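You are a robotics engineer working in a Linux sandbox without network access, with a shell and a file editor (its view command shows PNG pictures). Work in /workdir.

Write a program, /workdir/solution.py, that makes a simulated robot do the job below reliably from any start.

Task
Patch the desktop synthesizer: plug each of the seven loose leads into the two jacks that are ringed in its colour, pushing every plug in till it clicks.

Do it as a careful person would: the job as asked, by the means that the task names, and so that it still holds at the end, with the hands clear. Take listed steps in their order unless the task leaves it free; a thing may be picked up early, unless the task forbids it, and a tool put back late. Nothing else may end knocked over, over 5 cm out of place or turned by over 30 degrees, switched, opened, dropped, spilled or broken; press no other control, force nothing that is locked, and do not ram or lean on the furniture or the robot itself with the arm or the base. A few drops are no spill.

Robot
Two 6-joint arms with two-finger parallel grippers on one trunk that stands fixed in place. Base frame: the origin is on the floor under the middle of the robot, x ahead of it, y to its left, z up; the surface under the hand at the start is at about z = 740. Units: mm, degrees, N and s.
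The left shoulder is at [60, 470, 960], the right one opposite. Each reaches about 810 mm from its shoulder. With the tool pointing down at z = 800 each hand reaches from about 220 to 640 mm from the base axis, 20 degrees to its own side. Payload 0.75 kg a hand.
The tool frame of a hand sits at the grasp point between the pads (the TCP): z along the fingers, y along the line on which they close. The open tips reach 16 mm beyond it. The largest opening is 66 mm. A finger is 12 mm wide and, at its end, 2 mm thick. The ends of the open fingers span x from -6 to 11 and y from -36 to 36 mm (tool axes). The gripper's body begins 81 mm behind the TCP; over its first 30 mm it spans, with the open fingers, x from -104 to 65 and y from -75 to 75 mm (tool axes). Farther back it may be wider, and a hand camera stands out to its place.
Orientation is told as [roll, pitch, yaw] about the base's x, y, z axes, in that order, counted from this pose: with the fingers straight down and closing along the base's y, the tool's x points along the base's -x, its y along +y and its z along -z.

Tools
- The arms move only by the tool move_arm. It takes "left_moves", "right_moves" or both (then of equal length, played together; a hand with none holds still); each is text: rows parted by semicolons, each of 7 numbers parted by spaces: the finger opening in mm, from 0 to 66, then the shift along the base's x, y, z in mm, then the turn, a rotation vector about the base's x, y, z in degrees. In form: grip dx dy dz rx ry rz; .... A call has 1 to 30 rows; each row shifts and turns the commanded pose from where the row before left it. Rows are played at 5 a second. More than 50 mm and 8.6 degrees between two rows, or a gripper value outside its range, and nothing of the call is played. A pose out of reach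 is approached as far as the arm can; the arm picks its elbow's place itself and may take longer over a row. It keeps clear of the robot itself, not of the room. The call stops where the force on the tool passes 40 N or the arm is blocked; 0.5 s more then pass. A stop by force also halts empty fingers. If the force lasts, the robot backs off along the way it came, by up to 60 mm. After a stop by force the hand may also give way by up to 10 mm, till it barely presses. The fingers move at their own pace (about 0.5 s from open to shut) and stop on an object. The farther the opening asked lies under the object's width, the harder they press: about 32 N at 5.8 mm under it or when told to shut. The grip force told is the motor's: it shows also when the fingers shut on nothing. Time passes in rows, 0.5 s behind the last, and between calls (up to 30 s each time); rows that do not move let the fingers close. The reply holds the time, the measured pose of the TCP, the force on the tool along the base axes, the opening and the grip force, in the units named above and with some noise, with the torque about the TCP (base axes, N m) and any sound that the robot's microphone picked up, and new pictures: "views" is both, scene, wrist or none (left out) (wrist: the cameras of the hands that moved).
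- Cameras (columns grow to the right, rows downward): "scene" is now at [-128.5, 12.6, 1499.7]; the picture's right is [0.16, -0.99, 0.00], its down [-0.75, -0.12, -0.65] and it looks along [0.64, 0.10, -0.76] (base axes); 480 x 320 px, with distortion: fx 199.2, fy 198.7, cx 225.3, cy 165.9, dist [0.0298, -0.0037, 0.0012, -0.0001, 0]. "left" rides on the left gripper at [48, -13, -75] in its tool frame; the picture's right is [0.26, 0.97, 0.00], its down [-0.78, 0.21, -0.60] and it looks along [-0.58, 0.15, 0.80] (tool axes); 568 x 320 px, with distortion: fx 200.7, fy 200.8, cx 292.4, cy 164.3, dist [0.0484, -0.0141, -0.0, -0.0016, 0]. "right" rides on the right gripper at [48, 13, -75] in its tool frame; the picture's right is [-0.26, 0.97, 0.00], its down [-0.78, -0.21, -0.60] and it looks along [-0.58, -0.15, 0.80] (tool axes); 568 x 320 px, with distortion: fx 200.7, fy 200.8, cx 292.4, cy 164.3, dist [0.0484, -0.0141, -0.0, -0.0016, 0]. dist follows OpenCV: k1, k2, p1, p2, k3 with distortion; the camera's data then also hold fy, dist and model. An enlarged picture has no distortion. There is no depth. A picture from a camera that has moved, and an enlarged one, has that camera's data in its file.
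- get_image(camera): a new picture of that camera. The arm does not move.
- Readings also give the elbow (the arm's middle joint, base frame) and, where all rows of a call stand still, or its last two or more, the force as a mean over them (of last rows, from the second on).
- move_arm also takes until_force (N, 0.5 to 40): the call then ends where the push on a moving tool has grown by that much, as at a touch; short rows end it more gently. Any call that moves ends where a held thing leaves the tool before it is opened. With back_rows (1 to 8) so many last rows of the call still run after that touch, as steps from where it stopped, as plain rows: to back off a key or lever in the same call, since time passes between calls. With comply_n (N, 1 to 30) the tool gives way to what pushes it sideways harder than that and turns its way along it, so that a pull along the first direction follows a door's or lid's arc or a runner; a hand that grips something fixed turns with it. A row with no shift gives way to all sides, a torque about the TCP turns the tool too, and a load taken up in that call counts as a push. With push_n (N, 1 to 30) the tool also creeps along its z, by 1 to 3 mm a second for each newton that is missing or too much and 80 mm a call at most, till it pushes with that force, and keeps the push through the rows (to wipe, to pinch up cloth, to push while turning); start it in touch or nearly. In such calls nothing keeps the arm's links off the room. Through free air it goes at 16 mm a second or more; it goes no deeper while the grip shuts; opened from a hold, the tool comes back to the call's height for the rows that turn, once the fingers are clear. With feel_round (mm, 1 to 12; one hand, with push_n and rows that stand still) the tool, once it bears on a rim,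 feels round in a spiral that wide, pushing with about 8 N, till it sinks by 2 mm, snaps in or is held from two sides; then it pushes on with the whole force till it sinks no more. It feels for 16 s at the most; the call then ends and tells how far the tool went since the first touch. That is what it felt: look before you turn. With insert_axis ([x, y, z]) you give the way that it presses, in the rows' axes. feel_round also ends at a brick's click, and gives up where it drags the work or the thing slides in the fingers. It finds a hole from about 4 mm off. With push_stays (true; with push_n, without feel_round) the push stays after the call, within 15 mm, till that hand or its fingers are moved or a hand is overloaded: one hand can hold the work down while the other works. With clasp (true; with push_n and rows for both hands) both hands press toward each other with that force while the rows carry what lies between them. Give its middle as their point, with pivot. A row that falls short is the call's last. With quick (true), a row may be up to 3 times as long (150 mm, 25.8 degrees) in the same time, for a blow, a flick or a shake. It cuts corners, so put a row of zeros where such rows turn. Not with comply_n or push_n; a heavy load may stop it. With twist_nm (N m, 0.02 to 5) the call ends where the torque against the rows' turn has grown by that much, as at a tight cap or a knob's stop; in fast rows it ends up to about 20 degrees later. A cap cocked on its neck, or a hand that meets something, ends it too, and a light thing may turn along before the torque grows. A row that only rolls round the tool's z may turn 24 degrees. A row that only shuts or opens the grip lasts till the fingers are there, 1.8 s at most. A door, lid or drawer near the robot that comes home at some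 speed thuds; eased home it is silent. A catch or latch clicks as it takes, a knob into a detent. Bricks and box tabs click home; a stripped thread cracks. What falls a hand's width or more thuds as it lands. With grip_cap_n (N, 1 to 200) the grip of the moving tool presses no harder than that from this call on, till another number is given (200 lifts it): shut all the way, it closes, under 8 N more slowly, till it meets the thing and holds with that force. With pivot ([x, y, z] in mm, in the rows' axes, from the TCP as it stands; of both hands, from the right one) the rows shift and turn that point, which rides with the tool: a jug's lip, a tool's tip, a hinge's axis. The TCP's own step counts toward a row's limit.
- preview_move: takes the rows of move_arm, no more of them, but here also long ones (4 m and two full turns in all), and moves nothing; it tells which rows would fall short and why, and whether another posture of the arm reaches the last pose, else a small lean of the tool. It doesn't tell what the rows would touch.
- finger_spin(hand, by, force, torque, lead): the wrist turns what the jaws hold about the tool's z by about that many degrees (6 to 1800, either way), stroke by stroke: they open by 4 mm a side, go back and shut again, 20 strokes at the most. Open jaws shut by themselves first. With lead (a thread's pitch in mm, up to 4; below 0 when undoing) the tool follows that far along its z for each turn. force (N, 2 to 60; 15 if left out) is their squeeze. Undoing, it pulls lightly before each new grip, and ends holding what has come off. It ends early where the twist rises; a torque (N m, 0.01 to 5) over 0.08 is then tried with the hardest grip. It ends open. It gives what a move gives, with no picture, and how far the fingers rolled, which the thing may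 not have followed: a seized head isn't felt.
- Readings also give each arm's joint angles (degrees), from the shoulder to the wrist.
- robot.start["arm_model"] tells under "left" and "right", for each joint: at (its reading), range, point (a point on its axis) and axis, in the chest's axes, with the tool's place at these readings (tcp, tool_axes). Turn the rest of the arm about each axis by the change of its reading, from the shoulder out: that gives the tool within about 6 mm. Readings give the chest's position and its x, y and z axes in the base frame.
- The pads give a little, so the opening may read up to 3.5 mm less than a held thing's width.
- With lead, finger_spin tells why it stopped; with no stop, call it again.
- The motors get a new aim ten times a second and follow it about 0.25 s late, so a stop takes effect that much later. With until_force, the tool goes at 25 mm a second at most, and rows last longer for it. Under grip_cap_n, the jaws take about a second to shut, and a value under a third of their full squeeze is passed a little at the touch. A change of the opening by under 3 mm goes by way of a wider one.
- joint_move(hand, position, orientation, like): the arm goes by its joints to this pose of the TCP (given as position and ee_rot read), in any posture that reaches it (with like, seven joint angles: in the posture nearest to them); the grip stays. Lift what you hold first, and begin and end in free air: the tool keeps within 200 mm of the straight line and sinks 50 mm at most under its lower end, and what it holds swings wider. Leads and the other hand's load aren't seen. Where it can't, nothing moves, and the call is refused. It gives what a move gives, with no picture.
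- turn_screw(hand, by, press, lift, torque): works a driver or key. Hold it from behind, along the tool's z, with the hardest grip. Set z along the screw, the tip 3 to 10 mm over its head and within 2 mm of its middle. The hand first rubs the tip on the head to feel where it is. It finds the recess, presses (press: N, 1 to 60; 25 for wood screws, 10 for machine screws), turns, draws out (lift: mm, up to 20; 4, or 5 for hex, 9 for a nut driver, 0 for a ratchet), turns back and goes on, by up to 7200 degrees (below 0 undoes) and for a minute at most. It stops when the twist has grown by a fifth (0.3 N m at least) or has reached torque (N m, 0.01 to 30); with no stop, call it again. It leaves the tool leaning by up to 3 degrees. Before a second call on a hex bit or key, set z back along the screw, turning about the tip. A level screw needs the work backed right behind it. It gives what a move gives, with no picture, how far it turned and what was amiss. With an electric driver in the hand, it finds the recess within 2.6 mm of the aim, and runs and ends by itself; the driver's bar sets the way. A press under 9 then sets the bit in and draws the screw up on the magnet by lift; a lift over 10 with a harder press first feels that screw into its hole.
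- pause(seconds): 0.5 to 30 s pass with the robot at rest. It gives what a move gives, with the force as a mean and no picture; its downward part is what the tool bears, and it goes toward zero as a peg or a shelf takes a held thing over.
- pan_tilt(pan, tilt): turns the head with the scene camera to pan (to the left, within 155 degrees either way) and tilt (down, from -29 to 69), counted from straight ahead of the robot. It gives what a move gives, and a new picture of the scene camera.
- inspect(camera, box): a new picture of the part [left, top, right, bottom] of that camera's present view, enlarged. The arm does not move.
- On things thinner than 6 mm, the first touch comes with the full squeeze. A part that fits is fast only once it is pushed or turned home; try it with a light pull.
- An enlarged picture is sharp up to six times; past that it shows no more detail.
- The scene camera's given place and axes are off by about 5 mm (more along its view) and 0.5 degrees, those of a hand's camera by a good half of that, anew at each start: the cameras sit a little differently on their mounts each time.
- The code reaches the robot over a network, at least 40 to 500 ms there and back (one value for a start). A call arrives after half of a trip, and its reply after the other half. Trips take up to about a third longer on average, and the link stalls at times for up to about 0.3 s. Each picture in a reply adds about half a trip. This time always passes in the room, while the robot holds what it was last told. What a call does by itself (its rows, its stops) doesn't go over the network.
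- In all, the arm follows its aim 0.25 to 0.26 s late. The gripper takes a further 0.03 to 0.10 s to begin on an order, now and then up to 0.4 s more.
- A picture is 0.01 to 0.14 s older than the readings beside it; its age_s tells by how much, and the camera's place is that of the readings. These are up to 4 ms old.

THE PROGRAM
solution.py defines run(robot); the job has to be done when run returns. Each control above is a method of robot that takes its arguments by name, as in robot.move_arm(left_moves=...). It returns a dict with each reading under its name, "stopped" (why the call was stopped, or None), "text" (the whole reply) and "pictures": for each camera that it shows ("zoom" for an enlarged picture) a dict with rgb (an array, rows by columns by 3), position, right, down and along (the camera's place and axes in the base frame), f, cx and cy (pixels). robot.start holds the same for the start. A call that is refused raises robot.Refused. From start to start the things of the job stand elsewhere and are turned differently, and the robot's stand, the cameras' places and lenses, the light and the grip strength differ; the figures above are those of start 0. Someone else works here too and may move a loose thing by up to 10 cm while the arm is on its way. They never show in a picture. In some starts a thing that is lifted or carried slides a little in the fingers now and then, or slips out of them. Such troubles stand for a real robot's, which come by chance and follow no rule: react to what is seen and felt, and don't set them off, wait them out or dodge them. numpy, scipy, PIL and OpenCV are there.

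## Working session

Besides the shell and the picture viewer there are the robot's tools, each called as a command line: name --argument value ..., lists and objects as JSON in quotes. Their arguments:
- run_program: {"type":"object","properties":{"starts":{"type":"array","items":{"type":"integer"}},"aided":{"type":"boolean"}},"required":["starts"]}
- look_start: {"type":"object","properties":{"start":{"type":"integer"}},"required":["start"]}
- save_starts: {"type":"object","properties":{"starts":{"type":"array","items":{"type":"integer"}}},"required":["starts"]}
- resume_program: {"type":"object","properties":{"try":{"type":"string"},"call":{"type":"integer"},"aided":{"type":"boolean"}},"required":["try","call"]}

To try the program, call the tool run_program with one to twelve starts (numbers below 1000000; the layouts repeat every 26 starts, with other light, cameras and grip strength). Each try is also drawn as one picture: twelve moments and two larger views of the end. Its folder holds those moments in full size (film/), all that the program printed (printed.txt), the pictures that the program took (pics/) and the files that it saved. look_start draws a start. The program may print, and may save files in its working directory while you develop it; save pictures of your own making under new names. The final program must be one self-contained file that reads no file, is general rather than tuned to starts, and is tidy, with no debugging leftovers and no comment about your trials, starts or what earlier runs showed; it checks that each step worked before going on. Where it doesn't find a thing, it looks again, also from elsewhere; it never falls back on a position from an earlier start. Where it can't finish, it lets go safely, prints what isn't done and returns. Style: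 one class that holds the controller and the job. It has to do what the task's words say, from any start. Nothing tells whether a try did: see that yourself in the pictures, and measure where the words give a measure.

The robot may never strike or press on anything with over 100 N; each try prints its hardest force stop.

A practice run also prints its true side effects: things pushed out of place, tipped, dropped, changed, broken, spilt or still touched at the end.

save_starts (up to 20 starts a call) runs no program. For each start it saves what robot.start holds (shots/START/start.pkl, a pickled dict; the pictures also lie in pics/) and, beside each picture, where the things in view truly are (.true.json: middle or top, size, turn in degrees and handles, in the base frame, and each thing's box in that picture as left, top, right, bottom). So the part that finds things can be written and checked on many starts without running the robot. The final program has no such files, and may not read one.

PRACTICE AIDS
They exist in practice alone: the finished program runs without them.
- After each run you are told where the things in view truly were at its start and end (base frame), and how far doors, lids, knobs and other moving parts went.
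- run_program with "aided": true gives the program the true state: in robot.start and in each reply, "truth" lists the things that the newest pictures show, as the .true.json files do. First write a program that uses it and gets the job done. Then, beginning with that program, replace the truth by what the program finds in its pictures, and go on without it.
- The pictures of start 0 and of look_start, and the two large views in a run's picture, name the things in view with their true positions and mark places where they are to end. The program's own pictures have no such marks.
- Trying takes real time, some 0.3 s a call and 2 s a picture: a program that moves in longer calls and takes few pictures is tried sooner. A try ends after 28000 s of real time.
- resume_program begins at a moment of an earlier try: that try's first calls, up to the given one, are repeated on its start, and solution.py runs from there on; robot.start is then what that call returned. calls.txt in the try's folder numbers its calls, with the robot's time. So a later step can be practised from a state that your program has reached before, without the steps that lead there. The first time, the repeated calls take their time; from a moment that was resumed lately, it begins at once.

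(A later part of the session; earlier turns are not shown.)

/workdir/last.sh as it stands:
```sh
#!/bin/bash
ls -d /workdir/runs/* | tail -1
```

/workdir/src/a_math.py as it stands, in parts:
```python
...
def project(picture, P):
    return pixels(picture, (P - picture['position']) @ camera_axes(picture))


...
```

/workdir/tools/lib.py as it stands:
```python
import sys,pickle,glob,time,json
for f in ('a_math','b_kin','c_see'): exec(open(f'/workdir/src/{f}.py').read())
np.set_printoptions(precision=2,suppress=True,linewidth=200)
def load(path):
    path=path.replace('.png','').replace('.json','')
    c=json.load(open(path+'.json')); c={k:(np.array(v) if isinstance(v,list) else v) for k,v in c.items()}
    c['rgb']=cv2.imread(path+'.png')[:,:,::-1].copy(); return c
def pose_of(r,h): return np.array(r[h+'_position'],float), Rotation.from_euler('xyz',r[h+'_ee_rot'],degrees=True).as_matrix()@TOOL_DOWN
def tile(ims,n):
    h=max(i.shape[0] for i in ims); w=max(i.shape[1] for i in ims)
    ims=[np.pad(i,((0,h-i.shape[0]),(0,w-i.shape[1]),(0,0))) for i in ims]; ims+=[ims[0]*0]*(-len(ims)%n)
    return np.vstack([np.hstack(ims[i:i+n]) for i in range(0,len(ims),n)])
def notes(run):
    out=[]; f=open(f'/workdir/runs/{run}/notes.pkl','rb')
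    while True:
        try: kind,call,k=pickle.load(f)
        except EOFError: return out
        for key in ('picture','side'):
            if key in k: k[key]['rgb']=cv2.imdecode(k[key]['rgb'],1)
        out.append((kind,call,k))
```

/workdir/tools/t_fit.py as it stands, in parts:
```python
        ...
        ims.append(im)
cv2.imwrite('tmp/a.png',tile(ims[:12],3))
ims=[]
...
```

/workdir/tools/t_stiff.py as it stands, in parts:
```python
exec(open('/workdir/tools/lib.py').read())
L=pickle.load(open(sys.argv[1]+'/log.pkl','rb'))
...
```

```bash
cd /workdir && grep -v "miss\|panel left" $(./last.sh)/out.txt | cut -c1-150
```

```text
trial 0 0
  38    panel right [-0.1  0.6  1.1] [0.3 2.2 1.7] count 268
  38    held [-0.2 -0.1  0.2] [-0.   0.7  0.2] agree [88. 71.] now [ 5.3 -0.4 17.7] angle 53.48
  39    fine [ 0.4 -0.1  6. ]
  40    probe [-0.2  1.   0. ] [-2.9, -4.2, 4.7]
  41    push 4 [ 0.2 -1.8 -4.2] 0.56 [3.2, 5.0, 3.4]
  42    push 8 [-0.  -2.  -8.2] 0.93 [3.4, 4.7, 6.9]
  43    push 12 [ -0.5  -2.  -10.8] 1.2 [3.4, 0.4, 10.1]
  44    heard snap move_arm
  44    push 16 [ -1.   -1.8 -15.1] 1.49 [3.2, 0.0, 14.4]
  45    panel right [ 0.3  0.1 -0.6] [0.3 2.4 1.6] count 189
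  46    pull 0 [ -0.8  -2.5 -15. ] 0.42 [-1.1, -5.3, 3.0]
  47    pull 4 [ -0.7  -2.5 -14.7] 0.4 [-2.4, -4.7, -5.1]
  48    pull 8 [ -0.1  -2.3 -13.6] 0.56 [-2.9, -5.4, -10.0]
  49    pull 12 [  1.   -1.7 -12.2] 1.12 [-6.7, -5.3, -11.7]
  50    heard pop move_arm
  50    pull 16 [13.6 10.2 25.2] 4.57 [-1.4, 0.3, -3.5]
trial 4 0
  54    panel right [ 1.8  0.3 -2.4] [-0.4  2.4  0.6] count 227
  54    held [-0.   0.1  0. ] [ 0.  -3.6  0.3] agree [86. 80.] now [ 5.3 -0.5 17.7] angle 57.1
  55    fine [ 0.4 -1.6  5.1]
  56    fine [-0.3  0.3  0.9]
  57    probe [ 0.5  0.4 -1. ] [-4.9, -6.9, 5.4]
  58    push 4 [ 0.6  0.5 -1.5] 4.08 [0.1, -0.1, 7.0]
  59    push 8 [ 0.7  0.1 -1.6] 4.08 [3.9, 3.9, 8.8]
  60    push 12 [ 0.5  0.  -1.9] 3.94 [2.6, 3.1, 15.2]
  61    push 16 [-0.1 -0.1 -2.1] 3.91 [3.6, 3.4, 19.9]
  62    push 22 [-1.5 -0.1 -2.6] 3.96 [0.2, -1.0, 25.4]
  63    panel right [ 0.9 -0.4 -1. ] [-0.4  2.6  0.5] count 150
  64    pull 0 [-1.2 -0.9 -1.9] 3.83 [0.9, 2.6, 1.0]
trial -4 0
  68    panel right [0.8 3.  3.5] [0.6 2.  0.9] count 317
  68    held [-0.3 -0.  -0.2] [ 0.   4.4 -0.2] agree [79. 70.] now [ 5.  -0.4 17.7] angle 52.71
  69    fine [ 0.2 -1.5  3. ]
  70    fine [ 0.4 -0.   2.6]
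  71    probe [ 1.5 -0.3 -1.5] [-2.7, -6.6, 6.2]
  72    push 4 [ 1.4 -0.1 -3.4] 3.9 [1.8, 2.5, 5.1]
  73    push 8 [ 0.9 -0.3 -6.5] 4.31 [3.6, -0.7, 6.9]
  74    push 12 [ 0.5 -0.4 -8.7] 4.43 [2.7, -1.3, 12.3]
  75    heard snap move_arm
  75    push 16 [ -0.4  -0.6 -13.2] 4.67 [5.4, 7.0, 14.1]
  76    panel right [1.3 1.5 1.1] [1.3 1.7 0.9] count 263
  77    pull 0 [ -0.3  -1.2 -13. ] 4.32 [-1.0, -1.2, 5.0]
  78    pull 4 [ -0.2  -1.1 -11.7] 4.17 [-2.6, -6.1, -2.7]
  79    pull 8 [  0.9  -0.1 -10.3] 3.88 [-4.5, -5.5, -5.5]
  80    pull 12 [ 2.6  0.6 -8.5] 3.69 [-6.0, -5.1, -7.9]
  81    heard pop move_arm
  81    pull 16 [13.1 10.3 23. ] 0.93 [1.0, 0.0, -2.0]
trial 8 0
  85    panel right [ 2.3 -1.5 -4.3] [-0.7  2.5 -0.6] count 264
  85    held [-0.3  0.2 -0.3] [ 0.  -1.8  0.5] agree [81. 85.] now [ 4.6 -0.6 17.7] angle 54.56
  86    fine [-2.  -0.6  1.5]
  87    fine [ 1.3 -0.9  2. ]
  88    fine [-0.   0.2  1.2]
  89    probe [-0.3  1.7 -0.5] [-3.4, -6.7, 5.4]
  90    push 4 [ 0.   2.1 -0.8] 8.35 [2.2, 3.8, 7.0]
  91    push 8 [ 0.   1.9 -1.1] 8.3 [3.5, 2.0, 8.9]
  92    push 12 [-0.4  1.4 -1.4] 7.99 [2.9, 1.2, 14.7]
  93    push 16 [-1.9  0.6 -2.2] 7.63 [1.3, -3.1, 19.4]
  94    push 22 [-2.5  1.  -2.8] 7.54 [0.8, 0.2, 24.8]
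  95    panel right [ 0.5  1.  -0.5] [-0.5  2.6 -0.6] count 153
  96    pull 0 [-2.9  0.7 -2.1] 7.8 [-0.7, -0.1, 0.5]
trial -8 0
 100    panel right [4.  7.3 8.5] [ 1.9  0.9 -0.3] count 321
 100    held [-0.5 -0.3 -0.3] [ 0.1  6.4 -1. ] agree [71. 62.] now [ 4.  -0.3 17.7] angle 48.16
 101    fine [-0.5 -0.2  2.3]
 102    probe [ 1.8 -0.4 -1.1] [-4.6, -8.8, 4.8]
 103    push 4 [ 2.5 -0.9 -3.2] 7.83 [3.5, 5.9, 4.8]
 104    push 8 [ 2.  -1.2 -6.8] 8.02 [3.8, 3.8, 7.8]
 105    push 12 [ 2.  -1.  -7.1] 8.01 [4.5, 2.1, 14.0]
 106    push 16 [ 2.  -0.6 -7.3] 8.13 [3.9, 3.1, 15.9]
 107    push 22 [ 0.9 -1.2 -8.6] 8.67 [2.1, -1.0, 21.0]
 108    panel right [1.9 0.5 0.4] [ 2.3  0.5 -0.7] count 321
 109    pull 0 [ 0.8 -2.  -9.1] 8.15 [-5.0, -9.4, 5.7]
 110    pull 4 [ 0.9 -2.1 -8.5] 8.2 [-3.7, -8.4, -4.6]
 111    pull 8 [ 1.5 -1.7 -7.6] 7.92 [-3.3, -4.1, -10.0]
 112    pull 12 [ 2.7 -0.9 -5.5] 7.61 [-1.1, -0.1, -9.7]
 113    pull 16 [14.3 12.5 27.4] 3.9 [0.6, 0.7, -5.1]
 116    panel right [-0.6  0.5 -1.9] [ 1.3  1.5 -0.8] count 295
 116    held [-0.5  0.2 -0.4] [-0.  2.  1.] agree [76. 65.] now [ 3.4 -0.4 17.7] angle 46.22
```

```bash
cd /workdir && R=runs/023_start0; python3 - <<'EOF'
import cv2,numpy as np
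R='/workdir/runs/023_start0/'
ims=[]
for c in (37,38,53,54,63,67,68,84,85,95):
    im=cv2.imread(R+f'v{c:04d}.jpg'); im=cv2.resize(im[30:290,190:410],None,fx=1.6,fy=1.6,interpolation=cv2.INTER_CUBIC); im=(255*(im/255.)**0.6).astype(np.uint8); cv2.putText(im,str(c),(3,15),0,0.5,(0,255,255)); ims.append(im)
cv2.imwrite('/workdir/tmp/b.png',np.vstack([np.hstack(ims[:5]),np.hstack(ims[5:])]))
EOF
```

```text
(no output)
```

View /workdir/tmp/b.png

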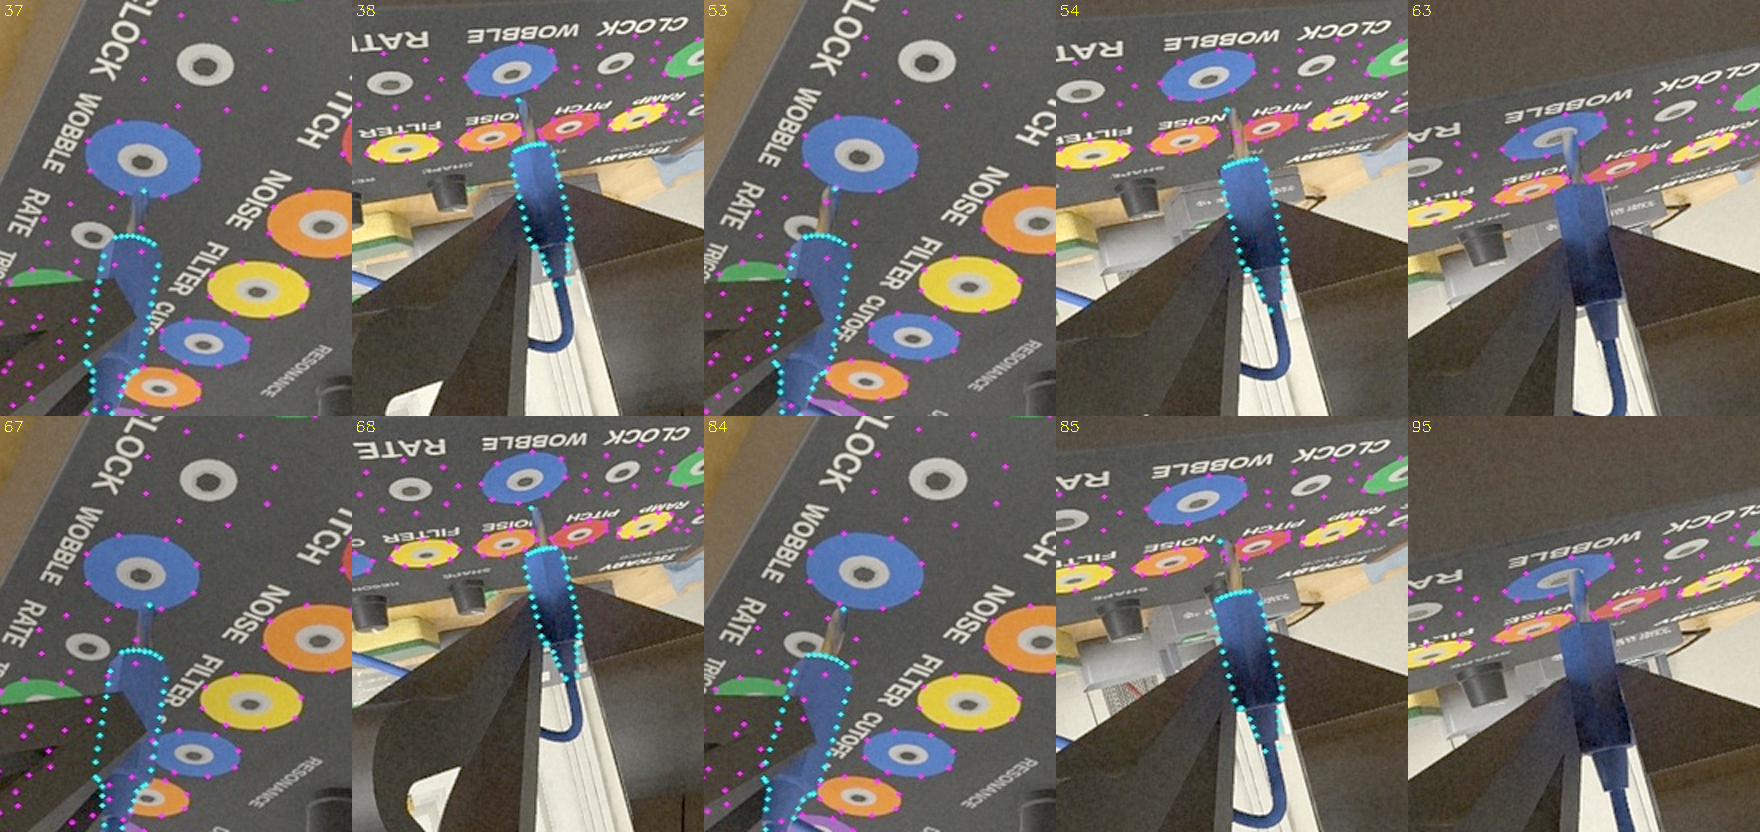

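```bash
cd /workdir && cat > tools/t_held.py <<'EOF'
exec(open('/workdir/tools/lib.py').read())
ims=[]
for run in sys.argv[1:]:
  for kind,call,k in notes(run):
    if kind=='held' and 'side' not in k:
        p,R=k['pose']; c=k['picture']; u,v=project(c,p+R@k['held'][1]).astype(int)
        im=c['rgb'][:,max(u-85,0):u+85,::-1].copy(); im=(255*(im/255.)**0.75).astype(np.uint8); cv2.putText(im,f"{run[9:]}:{call} {k['gap']}",(3,15),0,0.5,(0,255,255)); ims.append(im)
cv2.imwrite('tmp/a.png',tile(ims[:33],11))
EOF
python3 tools/t_held.py 021_start0 021_start3 021_start5 021_start7
```

```text
(no output)
```

View /workdir/tmp/a.png

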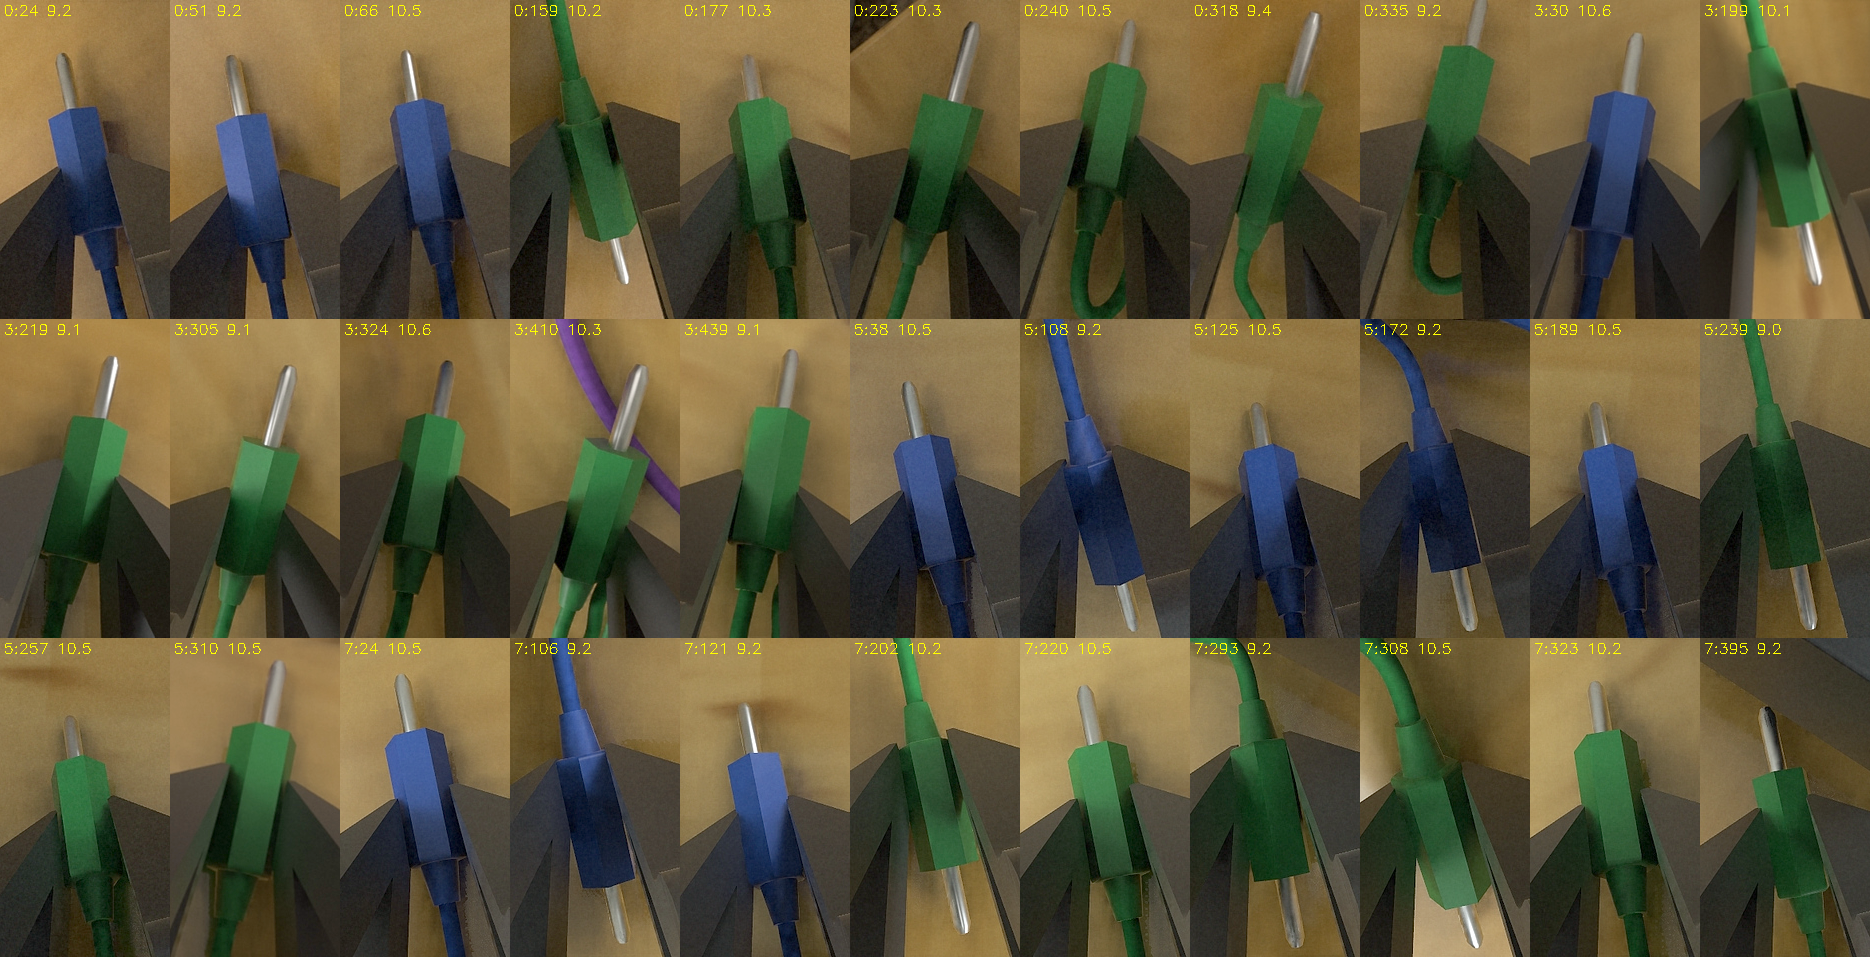

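```bash
cd /workdir && ls && wc -l src/* && cat src/a_math.py src/b_kin.py
```

```text
dev
last.sh
mk.py
mk.sh
pics
runs
shots
solution.py
src
start0
tmp
tools
  149 src/a_math.py
  133 src/b_kin.py
  255 src/c_see.py
  577 src/d_job.py
   46 src/z_dev.py
 1160 total
import collections
import itertools

import cv2
import numpy as np
from scipy.optimize import least_squares
from scipy.spatial.transform import Rotation

# The robot.
HANDS = ('left', 'right')
SHOULDER = {'left': np.array([60., 470., 960.]), 'right': np.array([60., -470., 960.])}
JOINT_SIGNS = {'left': np.array([-1, 1, 1, -1, 1, -1]), 'right': np.ones(6)}
TOOL_DOWN = np.diag([-1., 1., -1.])
UPPER_ARM, UPPER_ARM_ANGLE = np.hypot(300, 59.55), np.degrees(np.arctan2(59.55, 300))
FOREARM, HAND_LENGTH = 300., 199.7
FRICTION = np.array([0.33, 0.56, 0.42, 0.04, 0.08, 0.2])  # degrees that a moving joint trails its command
TRIM = np.array([0.6, 0.8, 0.8, 3., 1., 3.])  # and by how much that may vary
STIFFNESS = np.array([75., 255., 215., 16., 70., 10.])  # N m per radian
STAND_FRONT, STAND_TOP = 176., 835.
TABLE = 740.
UP = np.array([0., 0., 1.])
WORKSPACE = np.array([[200., -730.], [690., 590.]])

# The synthesizer, about the middle of its jacks: x toward the knobs, y to the left.
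PANEL_HEIGHT = 43.
JACKS = np.array([[-21. + 42 * row, 120. - 30 * col, 0.] for row in (0, 1) for col in range(9)])
RING = 12.
HUES = {'red': 2, 'orange': 25, 'yellow': 50, 'green': 128, 'blue': 222, 'purple': 278}
BOUNCE_HUE = 4.  # light thrown back by the wood shifts warm colours this far toward red

# A plug, along its axis from the middle of its body.
TIP, FRONT, GRIP, TAIL = 26., 12., -6., -20.
PLUG_RADIUS = 5.2
# Its outline: place along the axis, radius, share of the radius to the side, and which end (0 for the flanks).
OUTLINE = np.array([(along, radius, side, 0) for side in (-1, 1) for along, radius in
                    [(a, 5.55) for a in np.linspace(-10, 10, 8)] + [(-15, 3.4), (-17, 3.1), (-19, 2.8), (-23, 1.75)]]
                   + [(FRONT, 5.55, side, 1) for side in np.linspace(-0.7, 0.7, 8)]
                   + [(-FRONT, 5.55, side, -1) for side in (-0.9, -0.8, 0.8, 0.9)])
LEAD_HANG = 355.  # from the grip on one plug to the tip of the other
SLACK = 215.  # a lying plug this near to its mate's jack is not dragged

# Ways to take a lying plug: tilt toward its pin, roll of the hand, lean about its axis.
GRASPS = np.array(list(itertools.product((-35, -25, -15, 0, 15, 25, 30, 35, 40, 44), (0, 180), (0, -12, 12))), float)
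PLUGGING = (GRASPS[:, 0] >= 30) & (GRASPS[:, 1] == 180)  # these leave the pin free and in view
AZIMUTHS = np.arange(-100, 101, 5.)  # of the fingers over the panel

Plug = collections.namedtuple('Plug', 'middle yaw')


class Trouble(Exception):
    """A step has not worked."""


def turn(axis, degrees):
    """Rotation matrices about the x (0), y (1) or z (2) axis."""
    a = np.radians(degrees)
    R = np.zeros(np.shape(a) + (3, 3))
    i, j = (axis + 1) % 3, (axis + 2) % 3
    R[..., axis, axis] = 1
    R[..., i, i] = R[..., j, j] = np.cos(a)
    R[..., j, i] = np.sin(a)
    R[..., i, j] = -np.sin(a)
    return R


def rotvec(R):
    return np.degrees(Rotation.from_matrix(R).as_rotvec())


def rotmat(vector):
    return Rotation.from_rotvec(np.radians(vector)).as_matrix()


def wrap(degrees):
    return (np.asarray(degrees) + 180) % 360 - 180


def norm(v):
    return np.linalg.norm(v, axis=-1)


def heading(degrees):
    return turn(2, degrees)[..., 0]


def bearing(v):
    return np.degrees(np.arctan2(v[..., 1], v[..., 0]))


def ramp(x, low, high):
    return np.clip((x - low) / (high - low), 0, 1)


def circle(radius, count):
    return radius * heading(np.arange(count) * 360 / count)


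def camera_axes(picture):
    u, _, v = np.linalg.svd(np.array([picture['right'], picture['down'], picture['along']], float).T)
    return u @ v


def pixels(picture, Q):
    """Pixel coordinates of points given in the camera's frame."""
    depth = np.maximum(Q[..., 2], 1)
    x, y = Q[..., 0] / depth, Q[..., 1] / depth
    if 'dist' in picture:
        k1, k2, p1, p2, k3 = picture['dist']
        r = np.minimum(x * x + y * y, 3.2)
        g = 1 + r * (k1 + r * (k2 + r * k3))
        x, y = x * g + 2 * p1 * x * y + p2 * (r + 2 * x * x), y * g + p1 * (r + 2 * y * y) + 2 * p2 * x * y
    return np.stack([picture['cx'] + picture['f'] * x, picture['cy'] + picture.get('fy', picture['f']) * y], -1)


def project(picture, P):
    return pixels(picture, (P - picture['position']) @ camera_axes(picture))


def reframed(picture, old, new):
    """A picture with its camera moved along as a thing goes from one pose to another."""
    R = new[0] @ old[0].T
    return {**picture, **{key: R @ picture[key] for key in ('right', 'down', 'along')},
            'position': R @ (picture['position'] - old[1]) + new[1]}


def in_view(picture, uv):
    return ((uv >= 0) & (uv <= np.array(picture['rgb'].shape[1::-1]) - 1)).all(-1)


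def sample(image, uv):
    """Bilinear values of an image at pixel coordinates; zero outside."""
    flat = uv.reshape(-1, uv.shape[-2], 2).astype(np.float32)
    return cv2.remap(image, flat, None, cv2.INTER_LINEAR).reshape(uv.shape[:-1] + image.shape[2:])


def plan_grid(low, high, step, z):
    """Points of a level plane, rows along x and columns along y."""
    X, Y = np.meshgrid(np.arange(low[0], high[0], step), np.arange(low[1], high[1], step), indexing='ij')
    return np.stack([X, Y, np.full_like(X, z)], -1)


def plan_view(pictures, P):
    """What the pictures show at these points; later pictures cover earlier ones."""
    view = np.zeros(P.shape, np.float32)
    for picture in pictures:
        uv = project(picture, P)
        seen = in_view(picture, uv)
        view[seen] = sample(picture['rgb'], uv)[seen]
    return view


def forward(hand, q):
    """Tool position and axes for joint angles (waist, shoulder, elbow, forearm roll, pitch, roll)."""
    R = turn(2, q[..., 0])
    p = SHOULDER[hand] + (R @ turn(1, q[..., 1] + UPPER_ARM_ANGLE))[..., 2] * UPPER_ARM
    R = R @ turn(1, q[..., 1] + q[..., 2])
    p = p + R[..., 2] * FOREARM
    R = R @ wrist_axes(q[..., 3:])
    return p + R[..., 2] * HAND_LENGTH, R


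def wrist_axes(wrist):
    return turn(2, wrist[..., 0]) @ turn(1, wrist[..., 1]) @ turn(2, wrist[..., 2])


def arm_angles(hand, position, point):
    """Waist, shoulder and elbow that bring a point of the forearm's frame nearest to a position."""
    w = position - SHOULDER[hand]
    radius = np.sqrt(np.maximum(norm(w[..., :2]) ** 2 - point[..., 1] ** 2, 1))
    length = np.hypot(point[..., 0], point[..., 2])
    bend = np.arccos(np.clip((radius ** 2 + w[..., 2] ** 2 - UPPER_ARM ** 2 - length ** 2) / (2 * UPPER_ARM * length), -1, 1))
    lean = np.arctan2(radius, w[..., 2]) - np.arctan2(length * np.sin(bend), UPPER_ARM + length * np.cos(bend))
    return np.stack([bearing(w) - np.degrees(np.arctan2(point[..., 1], radius)), np.degrees(lean) - UPPER_ARM_ANGLE,
                     np.degrees(bend - np.arctan2(point[..., 0], point[..., 2])) + UPPER_ARM_ANGLE], -1)


def inverse(hand, p, R):
    """Joint angles for a tool pose, with the elbow up and a positive wrist pitch."""
    arm = arm_angles(hand, p - R[..., 2] * HAND_LENGTH, UP * FOREARM)
    M = np.swapaxes(turn(2, arm[..., 0]) @ turn(1, arm[..., 1] + arm[..., 2]), -1, -2) @ R
    wrist = [bearing(M[..., 2]), np.degrees(np.arccos(np.clip(M[..., 2, 2], -1, 1))),
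             np.degrees(np.arctan2(M[..., 2, 1], -M[..., 2, 0]))]
    return np.concatenate([arm, np.stack(wrist, -1)], -1)


def steer(hand, point, position, wrist):
    """Joint angles that bring a point of the tool to a position with the wrist's angles given."""
    offset = UP * FOREARM + wrist_axes(wrist) @ (UP * HAND_LENGTH + point)
    return np.concatenate([arm_angles(hand, position, offset), wrist], -1)


def sag(q):
    """What has to be added to joint angles so that the soft joints come to rest there."""
    forearm = turn(1, q[1] + q[2])
    moment = np.cross(UP, (forearm @ wrist_axes(q[3:]))[:, 2])
    upper, lower = np.sin(np.radians(q[1] + UPPER_ARM_ANGLE)), forearm[0, 2]
    return -np.array([0, 0.25 * upper + 0.85 * lower + 0.27 * moment[1], 0.66 * lower,
                      moment @ forearm[:, 2], 0.32 * moment @ (forearm @ turn(2, q[3]))[:, 1], 0])


def strain(q):
    """Cost of a posture: it rises toward the joints' ends and the straight wrist, and is infinite past them."""
    parts = np.stack([ramp(q[..., 1], 60, 68.5), ramp(q[..., 2], 55, 34), ramp(q[..., 2], 150, 165),
                      ramp(abs(q[..., 3]), 145, 165), ramp(q[..., 4], 27, 13), ramp(q[..., 4], 100, 118),
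                      ramp(abs(q[..., 5]), 150, 166)])
    return np.where(parts.max(0) < 1, (parts ** 2).sum(0), np.inf)


def tool_axes(azimuth, tilt, roll, lean=0.):
    """Fingers tilted from straight down toward the azimuth; at roll 0 the hand camera is underneath."""
    return turn(2, azimuth) @ turn(0, lean) @ turn(1, 180 - np.asarray(tilt)) @ turn(2, roll)


def grip_point(R):
    """Where a lying plug's axis crosses the pads when the fingertips touch the table with these axes."""
    rise = R[..., 2, 0]
    return np.stack([3.6 - 3.3 * rise, 0 * rise, 11 + 1.3 * abs(rise)], -1)


def holding(tilt, roll):
    """A plug's axes and middle in tool axes, once it is picked up with this tilt and roll."""
    R = tool_axes(0., tilt, roll)
    return np.swapaxes(R, -1, -2), grip_point(R) - GRIP * R[..., 0, :]


def lying(yaw, lean=0.):
    return turn(2, yaw) @ turn(0, lean)


def standing(azimuth):
    """Axes of a plug with its pin down and the fingers pointing toward the azimuth."""
    return turn(2, azimuth + 180) @ turn(1, 90.)


def tool_pose(held, middle, axes):
    """The tool's pose that gives a held plug this middle and these axes."""
    R = axes @ np.swapaxes(held[0], -1, -2)
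    return middle - (R @ held[1][..., None])[..., 0], R


def finger_points(gap):
    """Corners of both fingers' cross-sections from the tip back, in tool axes."""
    sections = (((-1.3, 8.5), 1.2, 16), ((-4.6, 10.5), 6, 6), ((-8, 12.5), 11.3, -5), ((-14, 17), 14, -16),
                ((-21, 22), 18, -28), ((-28, 28), 22, -42), ((-18, 18), 22, -70))
    return np.array([[(x, side * (gap / 2 + y), z) for xs, thickness, z in sections for x in xs for y in (0, thickness)]
                     for side in (-1, 1)])


def hand_points(gap):
    """Points on the outline of the fingers, the gripper, its cameras and the wrist, in tool axes."""
    bar = [(x, y, z) for x in (-16, 16) for z in (-76, -100) for y in (-75, -50, 50, 75)]
    body = [(x, y, z) for y in (-21, 0, 21) for x, z in ((-104, -95), (-106, -112), (-82, -102), (-60, -108), (-80, -135),
                                                          (48, -72), (65, -81), (60, -100), (-30, -150), (30, -150))]
    return np.vstack([*finger_points(gap), bar, body])


def pose_cost(hand, p, R, gap, boxes):
    """Cost of tool poses: the posture's strain and the hand's nearness to the table and to boxes (axes, origin, low, high)."""
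    cost = strain(inverse(hand, p, R))
    reached = np.isfinite(cost)
    points = hand_points(gap)
    P = p[reached][:, None] + points @ np.swapaxes(R[reached], -1, -2)
    room = np.where(points[:, 2] < -20, P[..., 2] - TABLE, np.inf)
    for axes, origin, low, high in boxes:
        Q = (P - origin) @ axes
        outside = np.maximum(low - Q, Q - high)
        room = np.minimum(room, norm(np.maximum(outside, 0)) + np.minimum(outside.max(-1), 0))
    margin = 2 + 0.06 * norm(points - [4, 0, 16])
    cost[reached] += (np.maximum(8 - (room - margin).min(-1), 0) / 8) ** 2
    return cost


def paced(hand, path, speed):
    """Rows along a dense joint path, at most speed mm apart, that start and end gently."""
    p, R = forward(hand, path)
    steps = np.max([norm(np.diff(p, axis=0)) / speed, norm(rotvec(R[1:] @ np.swapaxes(R[:-1], 1, 2))) / 8,
                    abs(np.diff(path, axis=0)).max(1) / 11], 0)
    done = np.r_[0, np.cumsum(steps + 1e-9)]
    k = np.arange(int(np.ceil(done[-1] + 1.1)))
    share = np.minimum(np.minimum(0.6 * (k + 1), 0.3 + 0.45 * k[::-1]), 1)
    marks = np.cumsum(share) / share.sum() * done[-1]
    return np.stack([np.interp(marks, done, joint) for joint in path.T], -1)
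```

```bash
cd /workdir && cat src/c_see.py
```

```text
def unit(v):
    return v / np.maximum(norm(v), 1e-6)[..., None]


def hsv(rgb):
    rgb = np.asarray(rgb, np.float32)
    out = cv2.cvtColor(rgb.reshape(-1, 1, 3), cv2.COLOR_RGB2HSV).reshape(rgb.shape)
    return out[..., 0], out[..., 1], out[..., 2]


def table_colour(rgb, guess):
    """The commonest colour near the guess."""
    flat = rgb.reshape(-1, 3)[::7].astype(float)
    for tolerance in (8, 5, 4):
        near = flat[(unit(flat) @ unit(guess) > np.cos(np.radians(tolerance))) & (norm(flat) > 0.4 * norm(guess))]
        if len(near) > len(flat) / 20:
            guess = np.median(near, 0)
    return guess


def hue_window(hue, own, others):
    """One at the own hue, falling to zero about halfway to the nearest other hue on either side."""
    gaps = (np.array(others) - own) % 360
    offset = wrap(hue - own)
    return ramp(np.where(offset > 0, offset / min(gaps.min(), 75), -offset / min(360 - gaps.max(), 75)), 0.62, 0.36)


def lead_map(rgb, palette, name):
    """Two channels for a view of the table: the lead's colour, and the grey of a pin."""
    cast = table_colour(rgb, palette['table']) / palette['table']
    hue, saturation, value = hsv(cv2.GaussianBlur(rgb.astype(np.float32), (0, 0), 0.7))
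    known = {key: hsv(colour * cast) for key, colour in palette.items()}
    hues = {key: h - BOUNCE_HUE * (key in ('orange', 'yellow')) for key, (h, _, _) in known.items() if key != 'white'}
    grey = ramp(saturation / known['table'][1], 0.85, 0.6)
    light = value / known[name][2]
    if name == 'white':
        colour = ramp(saturation / known['table'][1], 0.75, 0.55) * ramp(light, 0.33, 0.47)
    else:
        least = 0.3 if name == 'orange' else 0.08
        colour = hue_window(hue, hues.pop(name), list(hues.values()))
        colour *= ramp(saturation / known[name][1], 0.35, 0.55) * ramp(light, least, 1.6 * least)
    return np.dstack([colour, grey]).astype(np.float32)


def patch(along, across):
    return np.array([[a, b, 0.] for a in along for b in across])


def plug_likeness(look, centres, yaws):
    """Scores lying plugs: a thick body with free sides, a cable at one end and a pin at the other."""
    def at(along, across, channel=0):
        return look(centres[:, None] + patch(along, across) @ np.swapaxes(turn(2, yaws), -1, -2))[..., channel]

    length = (-10, -5, 0, 5, 10)
    body = at(length, (-3.5, 0, 3.5)).mean(1) ** 2 * (1 - at(length, (-10, 10)).mean(1))
    neck = at((-15, -18, -21), (0,)).mean(1) * (1 - at((-19, -22), (-7, 7)).mean(1))
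    nose = (1 - at((19, 22), (-5, 5)).mean(1)) * (1 - 0.7 * at((31, 35), (-1.5, 1.5)).mean(1))
    pin = np.clip(1.5 * at((18, 20, 22), (0,), 1).mean(1) - at((19, 22), (-5, 5), 1).mean(1), 0, 1)
    cable = at((-25, -29, -33, -37), np.arange(-9, 9.1, 1.5)).reshape(len(centres), 4, -1)
    cable = np.minimum(1.5 * (cable.max(2) - cable.mean(2)), 1).mean(1)
    return body * nose * (0.4 + 0.6 * neck) * (0.4 + 0.6 * cable) * (0.5 + 0.5 * pin)


def find_plugs(maps, P):
    """Lying plugs in a 1 mm plan view of one colour: (score, middle of the body, heading of the pin), best first."""
    thick = cv2.GaussianBlur(maps[..., 0], (0, 0), 3)
    thick *= thick - cv2.GaussianBlur(maps[..., 0], (0, 0), 9) > 0.2
    seeds = P[::2, ::2][thick[::2, ::2] > 0.6]
    if not len(seeds):
        return []
    seeds = seeds[::len(seeds) // 900 + 1]
    centres, yaws = np.repeat(seeds, 36, 0), np.tile(np.arange(36) * 10., len(seeds))
    scores = plug_likeness(lambda Q: sample(maps, (Q - P[0, 0])[..., 1::-1]), centres, yaws)
    found = []
    while scores.max() > 0.3:
        near = norm(centres - centres[scores.argmax()]) < 17
        weight = np.clip(scores - 0.85 * scores.max(), 0, None) * near * (abs(wrap(yaws - yaws[scores.argmax()])) < 45)
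        found.append((scores.max(), weight @ centres / weight.sum(), bearing(weight @ heading(yaws))))
        scores[near] = 0
    return found


def climb(score, spread, counts):
    """The change with the best score, by random search under a Gaussian prior."""
    random, mean, covariance = np.random.default_rng(0), np.zeros(len(spread)), np.diag(spread ** 2)
    for count in counts:
        changes = random.multivariate_normal(mean, covariance, count)
        best = changes[np.argsort(0.5 * ((changes / spread) ** 2).sum(1) - score(changes))[:50]]
        mean, covariance = best.mean(0), np.cov(best.T) * 1.5 + np.diag((spread * 0.015) ** 2)
    return mean


def plug_rim(eye, middles, pins, swell, margin):
    """Points just inside and just outside the outline of plugs (rows) as seen from the eye."""
    along, radius, across, ahead = OUTLINE.T
    radius = radius + swell[:, None] * (radius > 5)
    centres = middles[:, None] + along[:, None] * pins[:, None]
    sight = unit(centres - eye)
    side = unit(np.cross(pins[:, None], sight))
    onward = np.cross(sight, side) * ahead[:, None]
    bulge = abs((sight * pins[:, None]).sum(-1)) * np.sqrt(1 - across ** 2)
    rim = centres + radius[..., None] * (side * across[:, None] + onward * bulge[..., None])
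    outward = np.where(ahead[:, None] == 0, side * across[:, None], onward)
    return rim - margin * outward, rim + margin * outward


def fit_plug(views, axes, middle, spread):
    """Fits a plug's outline to views (picture, colour map, map of what is not hidden).

    spread: along, across and up in mm, pitch and yaw in degrees. Gives its axes, its middle and each view's agreement.
    """
    def moved(changes):
        return axes @ turn(2, changes[..., 4]) @ turn(1, changes[..., 3]), middle + changes[..., :3] @ axes.T

    def agreement(changes):
        R, middles = moved(changes)
        totals = []
        for (picture, _, _), image in zip(views, images):
            inner, outer = (sample(image, project(picture, P))
                            for P in plug_rim(picture['position'], middles, R[..., 0], changes[:, 5], margin))
            weight = inner[..., 1] * outer[..., 1]
            totals.append(np.stack([(weight * (inner[..., 0] - outer[..., 0])).sum(1), weight.sum(1)]))
        return np.array(totals)

    spread, found = np.r_[spread, 0.3], np.zeros(6)
    for margin, counts in ((1.8, (2000, 1000, 500, 500)), (0.7, (500,) * 7)):
        blurs = [0.7 * margin * picture['f'] / norm(middle - picture['position']) for picture, _, _ in views]
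        images = [np.dstack([cv2.GaussianBlur(colour, (0, 0), blur), shown]) for (_, colour, shown), blur in zip(views, blurs)]
        narrow = np.minimum(spread, [1.5, 1.5, 4, 8, 4, 1]) if margin < 1 else spread
        found = found + climb(lambda changes: 3 * agreement(found + changes)[:, 0].sum(0), narrow, counts)
    sums, weights = agreement(found[None])[:, :, 0].T
    return *moved(found), sums / np.maximum(weights, 10) / 0.85


def finger_mask(picture, fingers):
    """One where a picture is not covered by these fingers (sets of corners)."""
    shown = np.ones(picture['rgb'].shape[:2], np.float32)
    for corners in fingers:
        hull = cv2.convexHull(np.round(project(picture, corners)).astype(np.int32))
        cv2.fillConvexPoly(shown, hull, 0)
        cv2.polylines(shown, [hull], True, 0, int(2 * picture['f'] / norm(corners[0] - picture['position'])) + 1)
    return shown


def find_grid(pictures):
    """The pose of the field of jacks, as bright discs on a dark panel, and how well it shows."""
    step, pad = 2., 70
    P = plan_grid(WORKSPACE[0], WORKSPACE[1], step, TABLE + PANEL_HEIGHT)
    radius = np.hypot(*np.mgrid[-9:10, -9:10]) * step
    inner, outer = radius < RING - 1, (radius > RING + 1) & (radius < RING + 5)
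    discs = cv2.filter2D(np.log(plan_view(pictures, P).max(2) + 20), -1, inner / inner.sum() - outer / outer.sum())
    rows, columns = discs.shape
    discs = np.pad(np.clip(discs, -1, 0.5), pad)
    best = (-np.inf, None)
    for yaw in np.arange(-45, 45.1, 1.5):
        offsets = np.round(JACKS @ turn(2, yaw).T / step).astype(int) + pad
        score = sum(discs[i:i + rows, j:j + columns] for i, j, _ in offsets)
        if score.max() > best[0]:
            best = (score.max(), (turn(2, yaw), P[np.unravel_index(score.argmax(), score.shape)]))
    return best[1], best[0] / len(JACKS)


def ring_maps(rgb, palette):
    """For a view of the panel: a map of each ring colour and of the dark ground."""
    hue, saturation, value = hsv(cv2.GaussianBlur(rgb.astype(np.float32), (0, 0), 0.7))
    known = {name: hsv(colour) for name, colour in palette.items() if name != 'table'}
    light = value / np.median([v for _, _, v in known.values()])
    maps = {'dark': ramp(light, 0.55, 0.4) * ramp(saturation, 0.55, 0.4)}
    for name, (h, s, _) in known.items():
        if name == 'white':
            maps[name] = ramp(saturation, 0.42, 0.3) * ramp(light, 0.42, 0.6)
        else:
            others = [other[0] for key, other in known.items() if key not in (name, 'white')]
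            maps[name] = hue_window(hue, h, others) * ramp(saturation / s, 0.45, 0.65) * ramp(light, 0.12, 0.22)
    return {name: m.astype(np.float32) for name, m in maps.items()}


def nudged(pose, change, pivot):
    """A pose after shifts and turns (six numbers each) about a pivot."""
    R = rotmat(change[..., 3:])
    return R @ pose[0], R @ (pose[1] - pivot) + pivot + change[..., :3]


def seek_rings(picture, maps, rings, pose, pivot, spread):
    """A rough pose of the panel by random search about a guess."""
    names = list(maps)
    stack = np.stack([np.pad(maps[name], 1) for name in names])
    points = np.vstack([JACKS[jack] + circle(r, 8) for jack in rings for r in (RING - 3, RING + 2.3)])
    layers = np.repeat([names.index(key) for name in rings.values() for key in (name, 'dark')], 8)
    weights = np.tile(np.repeat([1, 0.3], 8), len(rings))

    def score(changes):
        R, t = nudged(pose, changes, pivot)
        uv = project(picture, points @ np.swapaxes(R, 1, 2) + t[:, None])
        u, v = (np.clip(uv[..., k] + 1.5, 0, stack.shape[2 - k] - 1).astype(int) for k in (0, 1))
        return stack[layers, v, u] @ weights

    return nudged(pose, climb(score, spread, (2500, 2000) + (600,) * 7), pivot)


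def ring_edges(picture, maps, rings, pose, reach):
    """Where the rings' outer edges show: their jacks, outward directions and pixels."""
    value, outward = picture['rgb'].max(2).astype(np.float32), circle(1, 48)
    radii, found = RING + np.linspace(-reach - 0.8, reach + 0.8, 41), []
    for jack, name in rings.items():
        uv = project(picture, (JACKS[jack] + outward[:, None] * radii[:, None]) @ pose[0].T + pose[1])
        inside, dark = sample(maps[name], uv), sample(maps['dark'], uv)
        fall = cv2.GaussianBlur(-np.diff(sample(value, uv)), (7, 1), 1.5)
        for k in np.flatnonzero(in_view(picture, uv).all(1)):
            m = fall[k, 4:-4].argmax() + 4
            if min(inside[k, :m].max(), dark[k, m + 1:].max()) > 0.7 and fall[k, m] > 0:
                weight = np.clip(fall[k, m - 4:m + 5] - 0.4 * fall[k, m], 0, None)
                at = m + 0.5 + weight @ np.arange(-4, 5) / weight.sum()
                found.append([*JACKS[jack], *outward[k], *(np.interp(at, np.arange(41), side) for side in uv[k].T)])
    return np.split(np.array(found).reshape(-1, 8), [3, 6], 1)


def fit_rings(picture, maps, rings, pose, pivot, spread):
    """The exact pose of the panel from its rings' edges, and how many edge points agree with it."""
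    for reach in (2.5, 1.2):
        centres, outward, seen = ring_edges(picture, maps, rings, pose, reach)
        if len(seen) < 25:
            return pose, 0
        ahead, behind = (project(picture, (centres + RING * outward + side * np.cross(UP, outward)) @ pose[0].T + pose[1])
                         for side in (0.1, -0.1))
        normals = unit(ahead - behind)[:, ::-1] * [1, -1]

        def residuals(x):
            R, t = nudged(pose, x[:6], pivot)
            off = project(picture, (centres + (RING + x[6]) * outward) @ R.T + t) - seen
            return np.r_[(off * normals).sum(1), 0.5 * x[:6] / spread, 2 * x[6]]

        fit = least_squares(residuals, np.zeros(7), loss='cauchy', f_scale=0.7, max_nfev=20)
        pose = nudged(pose, fit.x[:6], pivot)
    return pose, int((abs(fit.fun[:-7]) < 1).sum())


def sight_finger(picture, corners):
    """The direction in which a dark fingertip's upper corner truly shows, or None if it does not stand out."""
    half = int(0.07 * picture['f'])
    outline = project(picture, corners)
    corner = np.round(outline[2])
    drawn = np.zeros((2 * half + 1,) * 2, np.uint8)
    cv2.fillConvexPoly(drawn, cv2.convexHull(np.round((outline - corner + half) * 16).astype(np.int32)), 255, cv2.LINE_AA, 4)
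    window = cv2.getRectSubPix(picture['rgb'].max(2).astype(np.float32), (4 * half + 1,) * 2, tuple(corner))
    low, high = np.percentile(window, (8, 70))
    dark = ramp((window - low) / max(high - low, 1), 0.7, 0.3).astype(np.float32)
    likeness = cv2.matchTemplate(dark, drawn.astype(np.float32), cv2.TM_CCOEFF_NORMED)
    if likeness.max() < 0.97:
        return None
    weight = np.clip(likeness - likeness.max() + 0.02, 0, None)
    u, v = outline[2] + (np.indices(weight.shape)[::-1] * weight).sum((1, 2)) / weight.sum() - half
    return camera_axes(picture) @ unit(np.array([u - picture['cx'], v - picture['cy'], picture['f']]))
```

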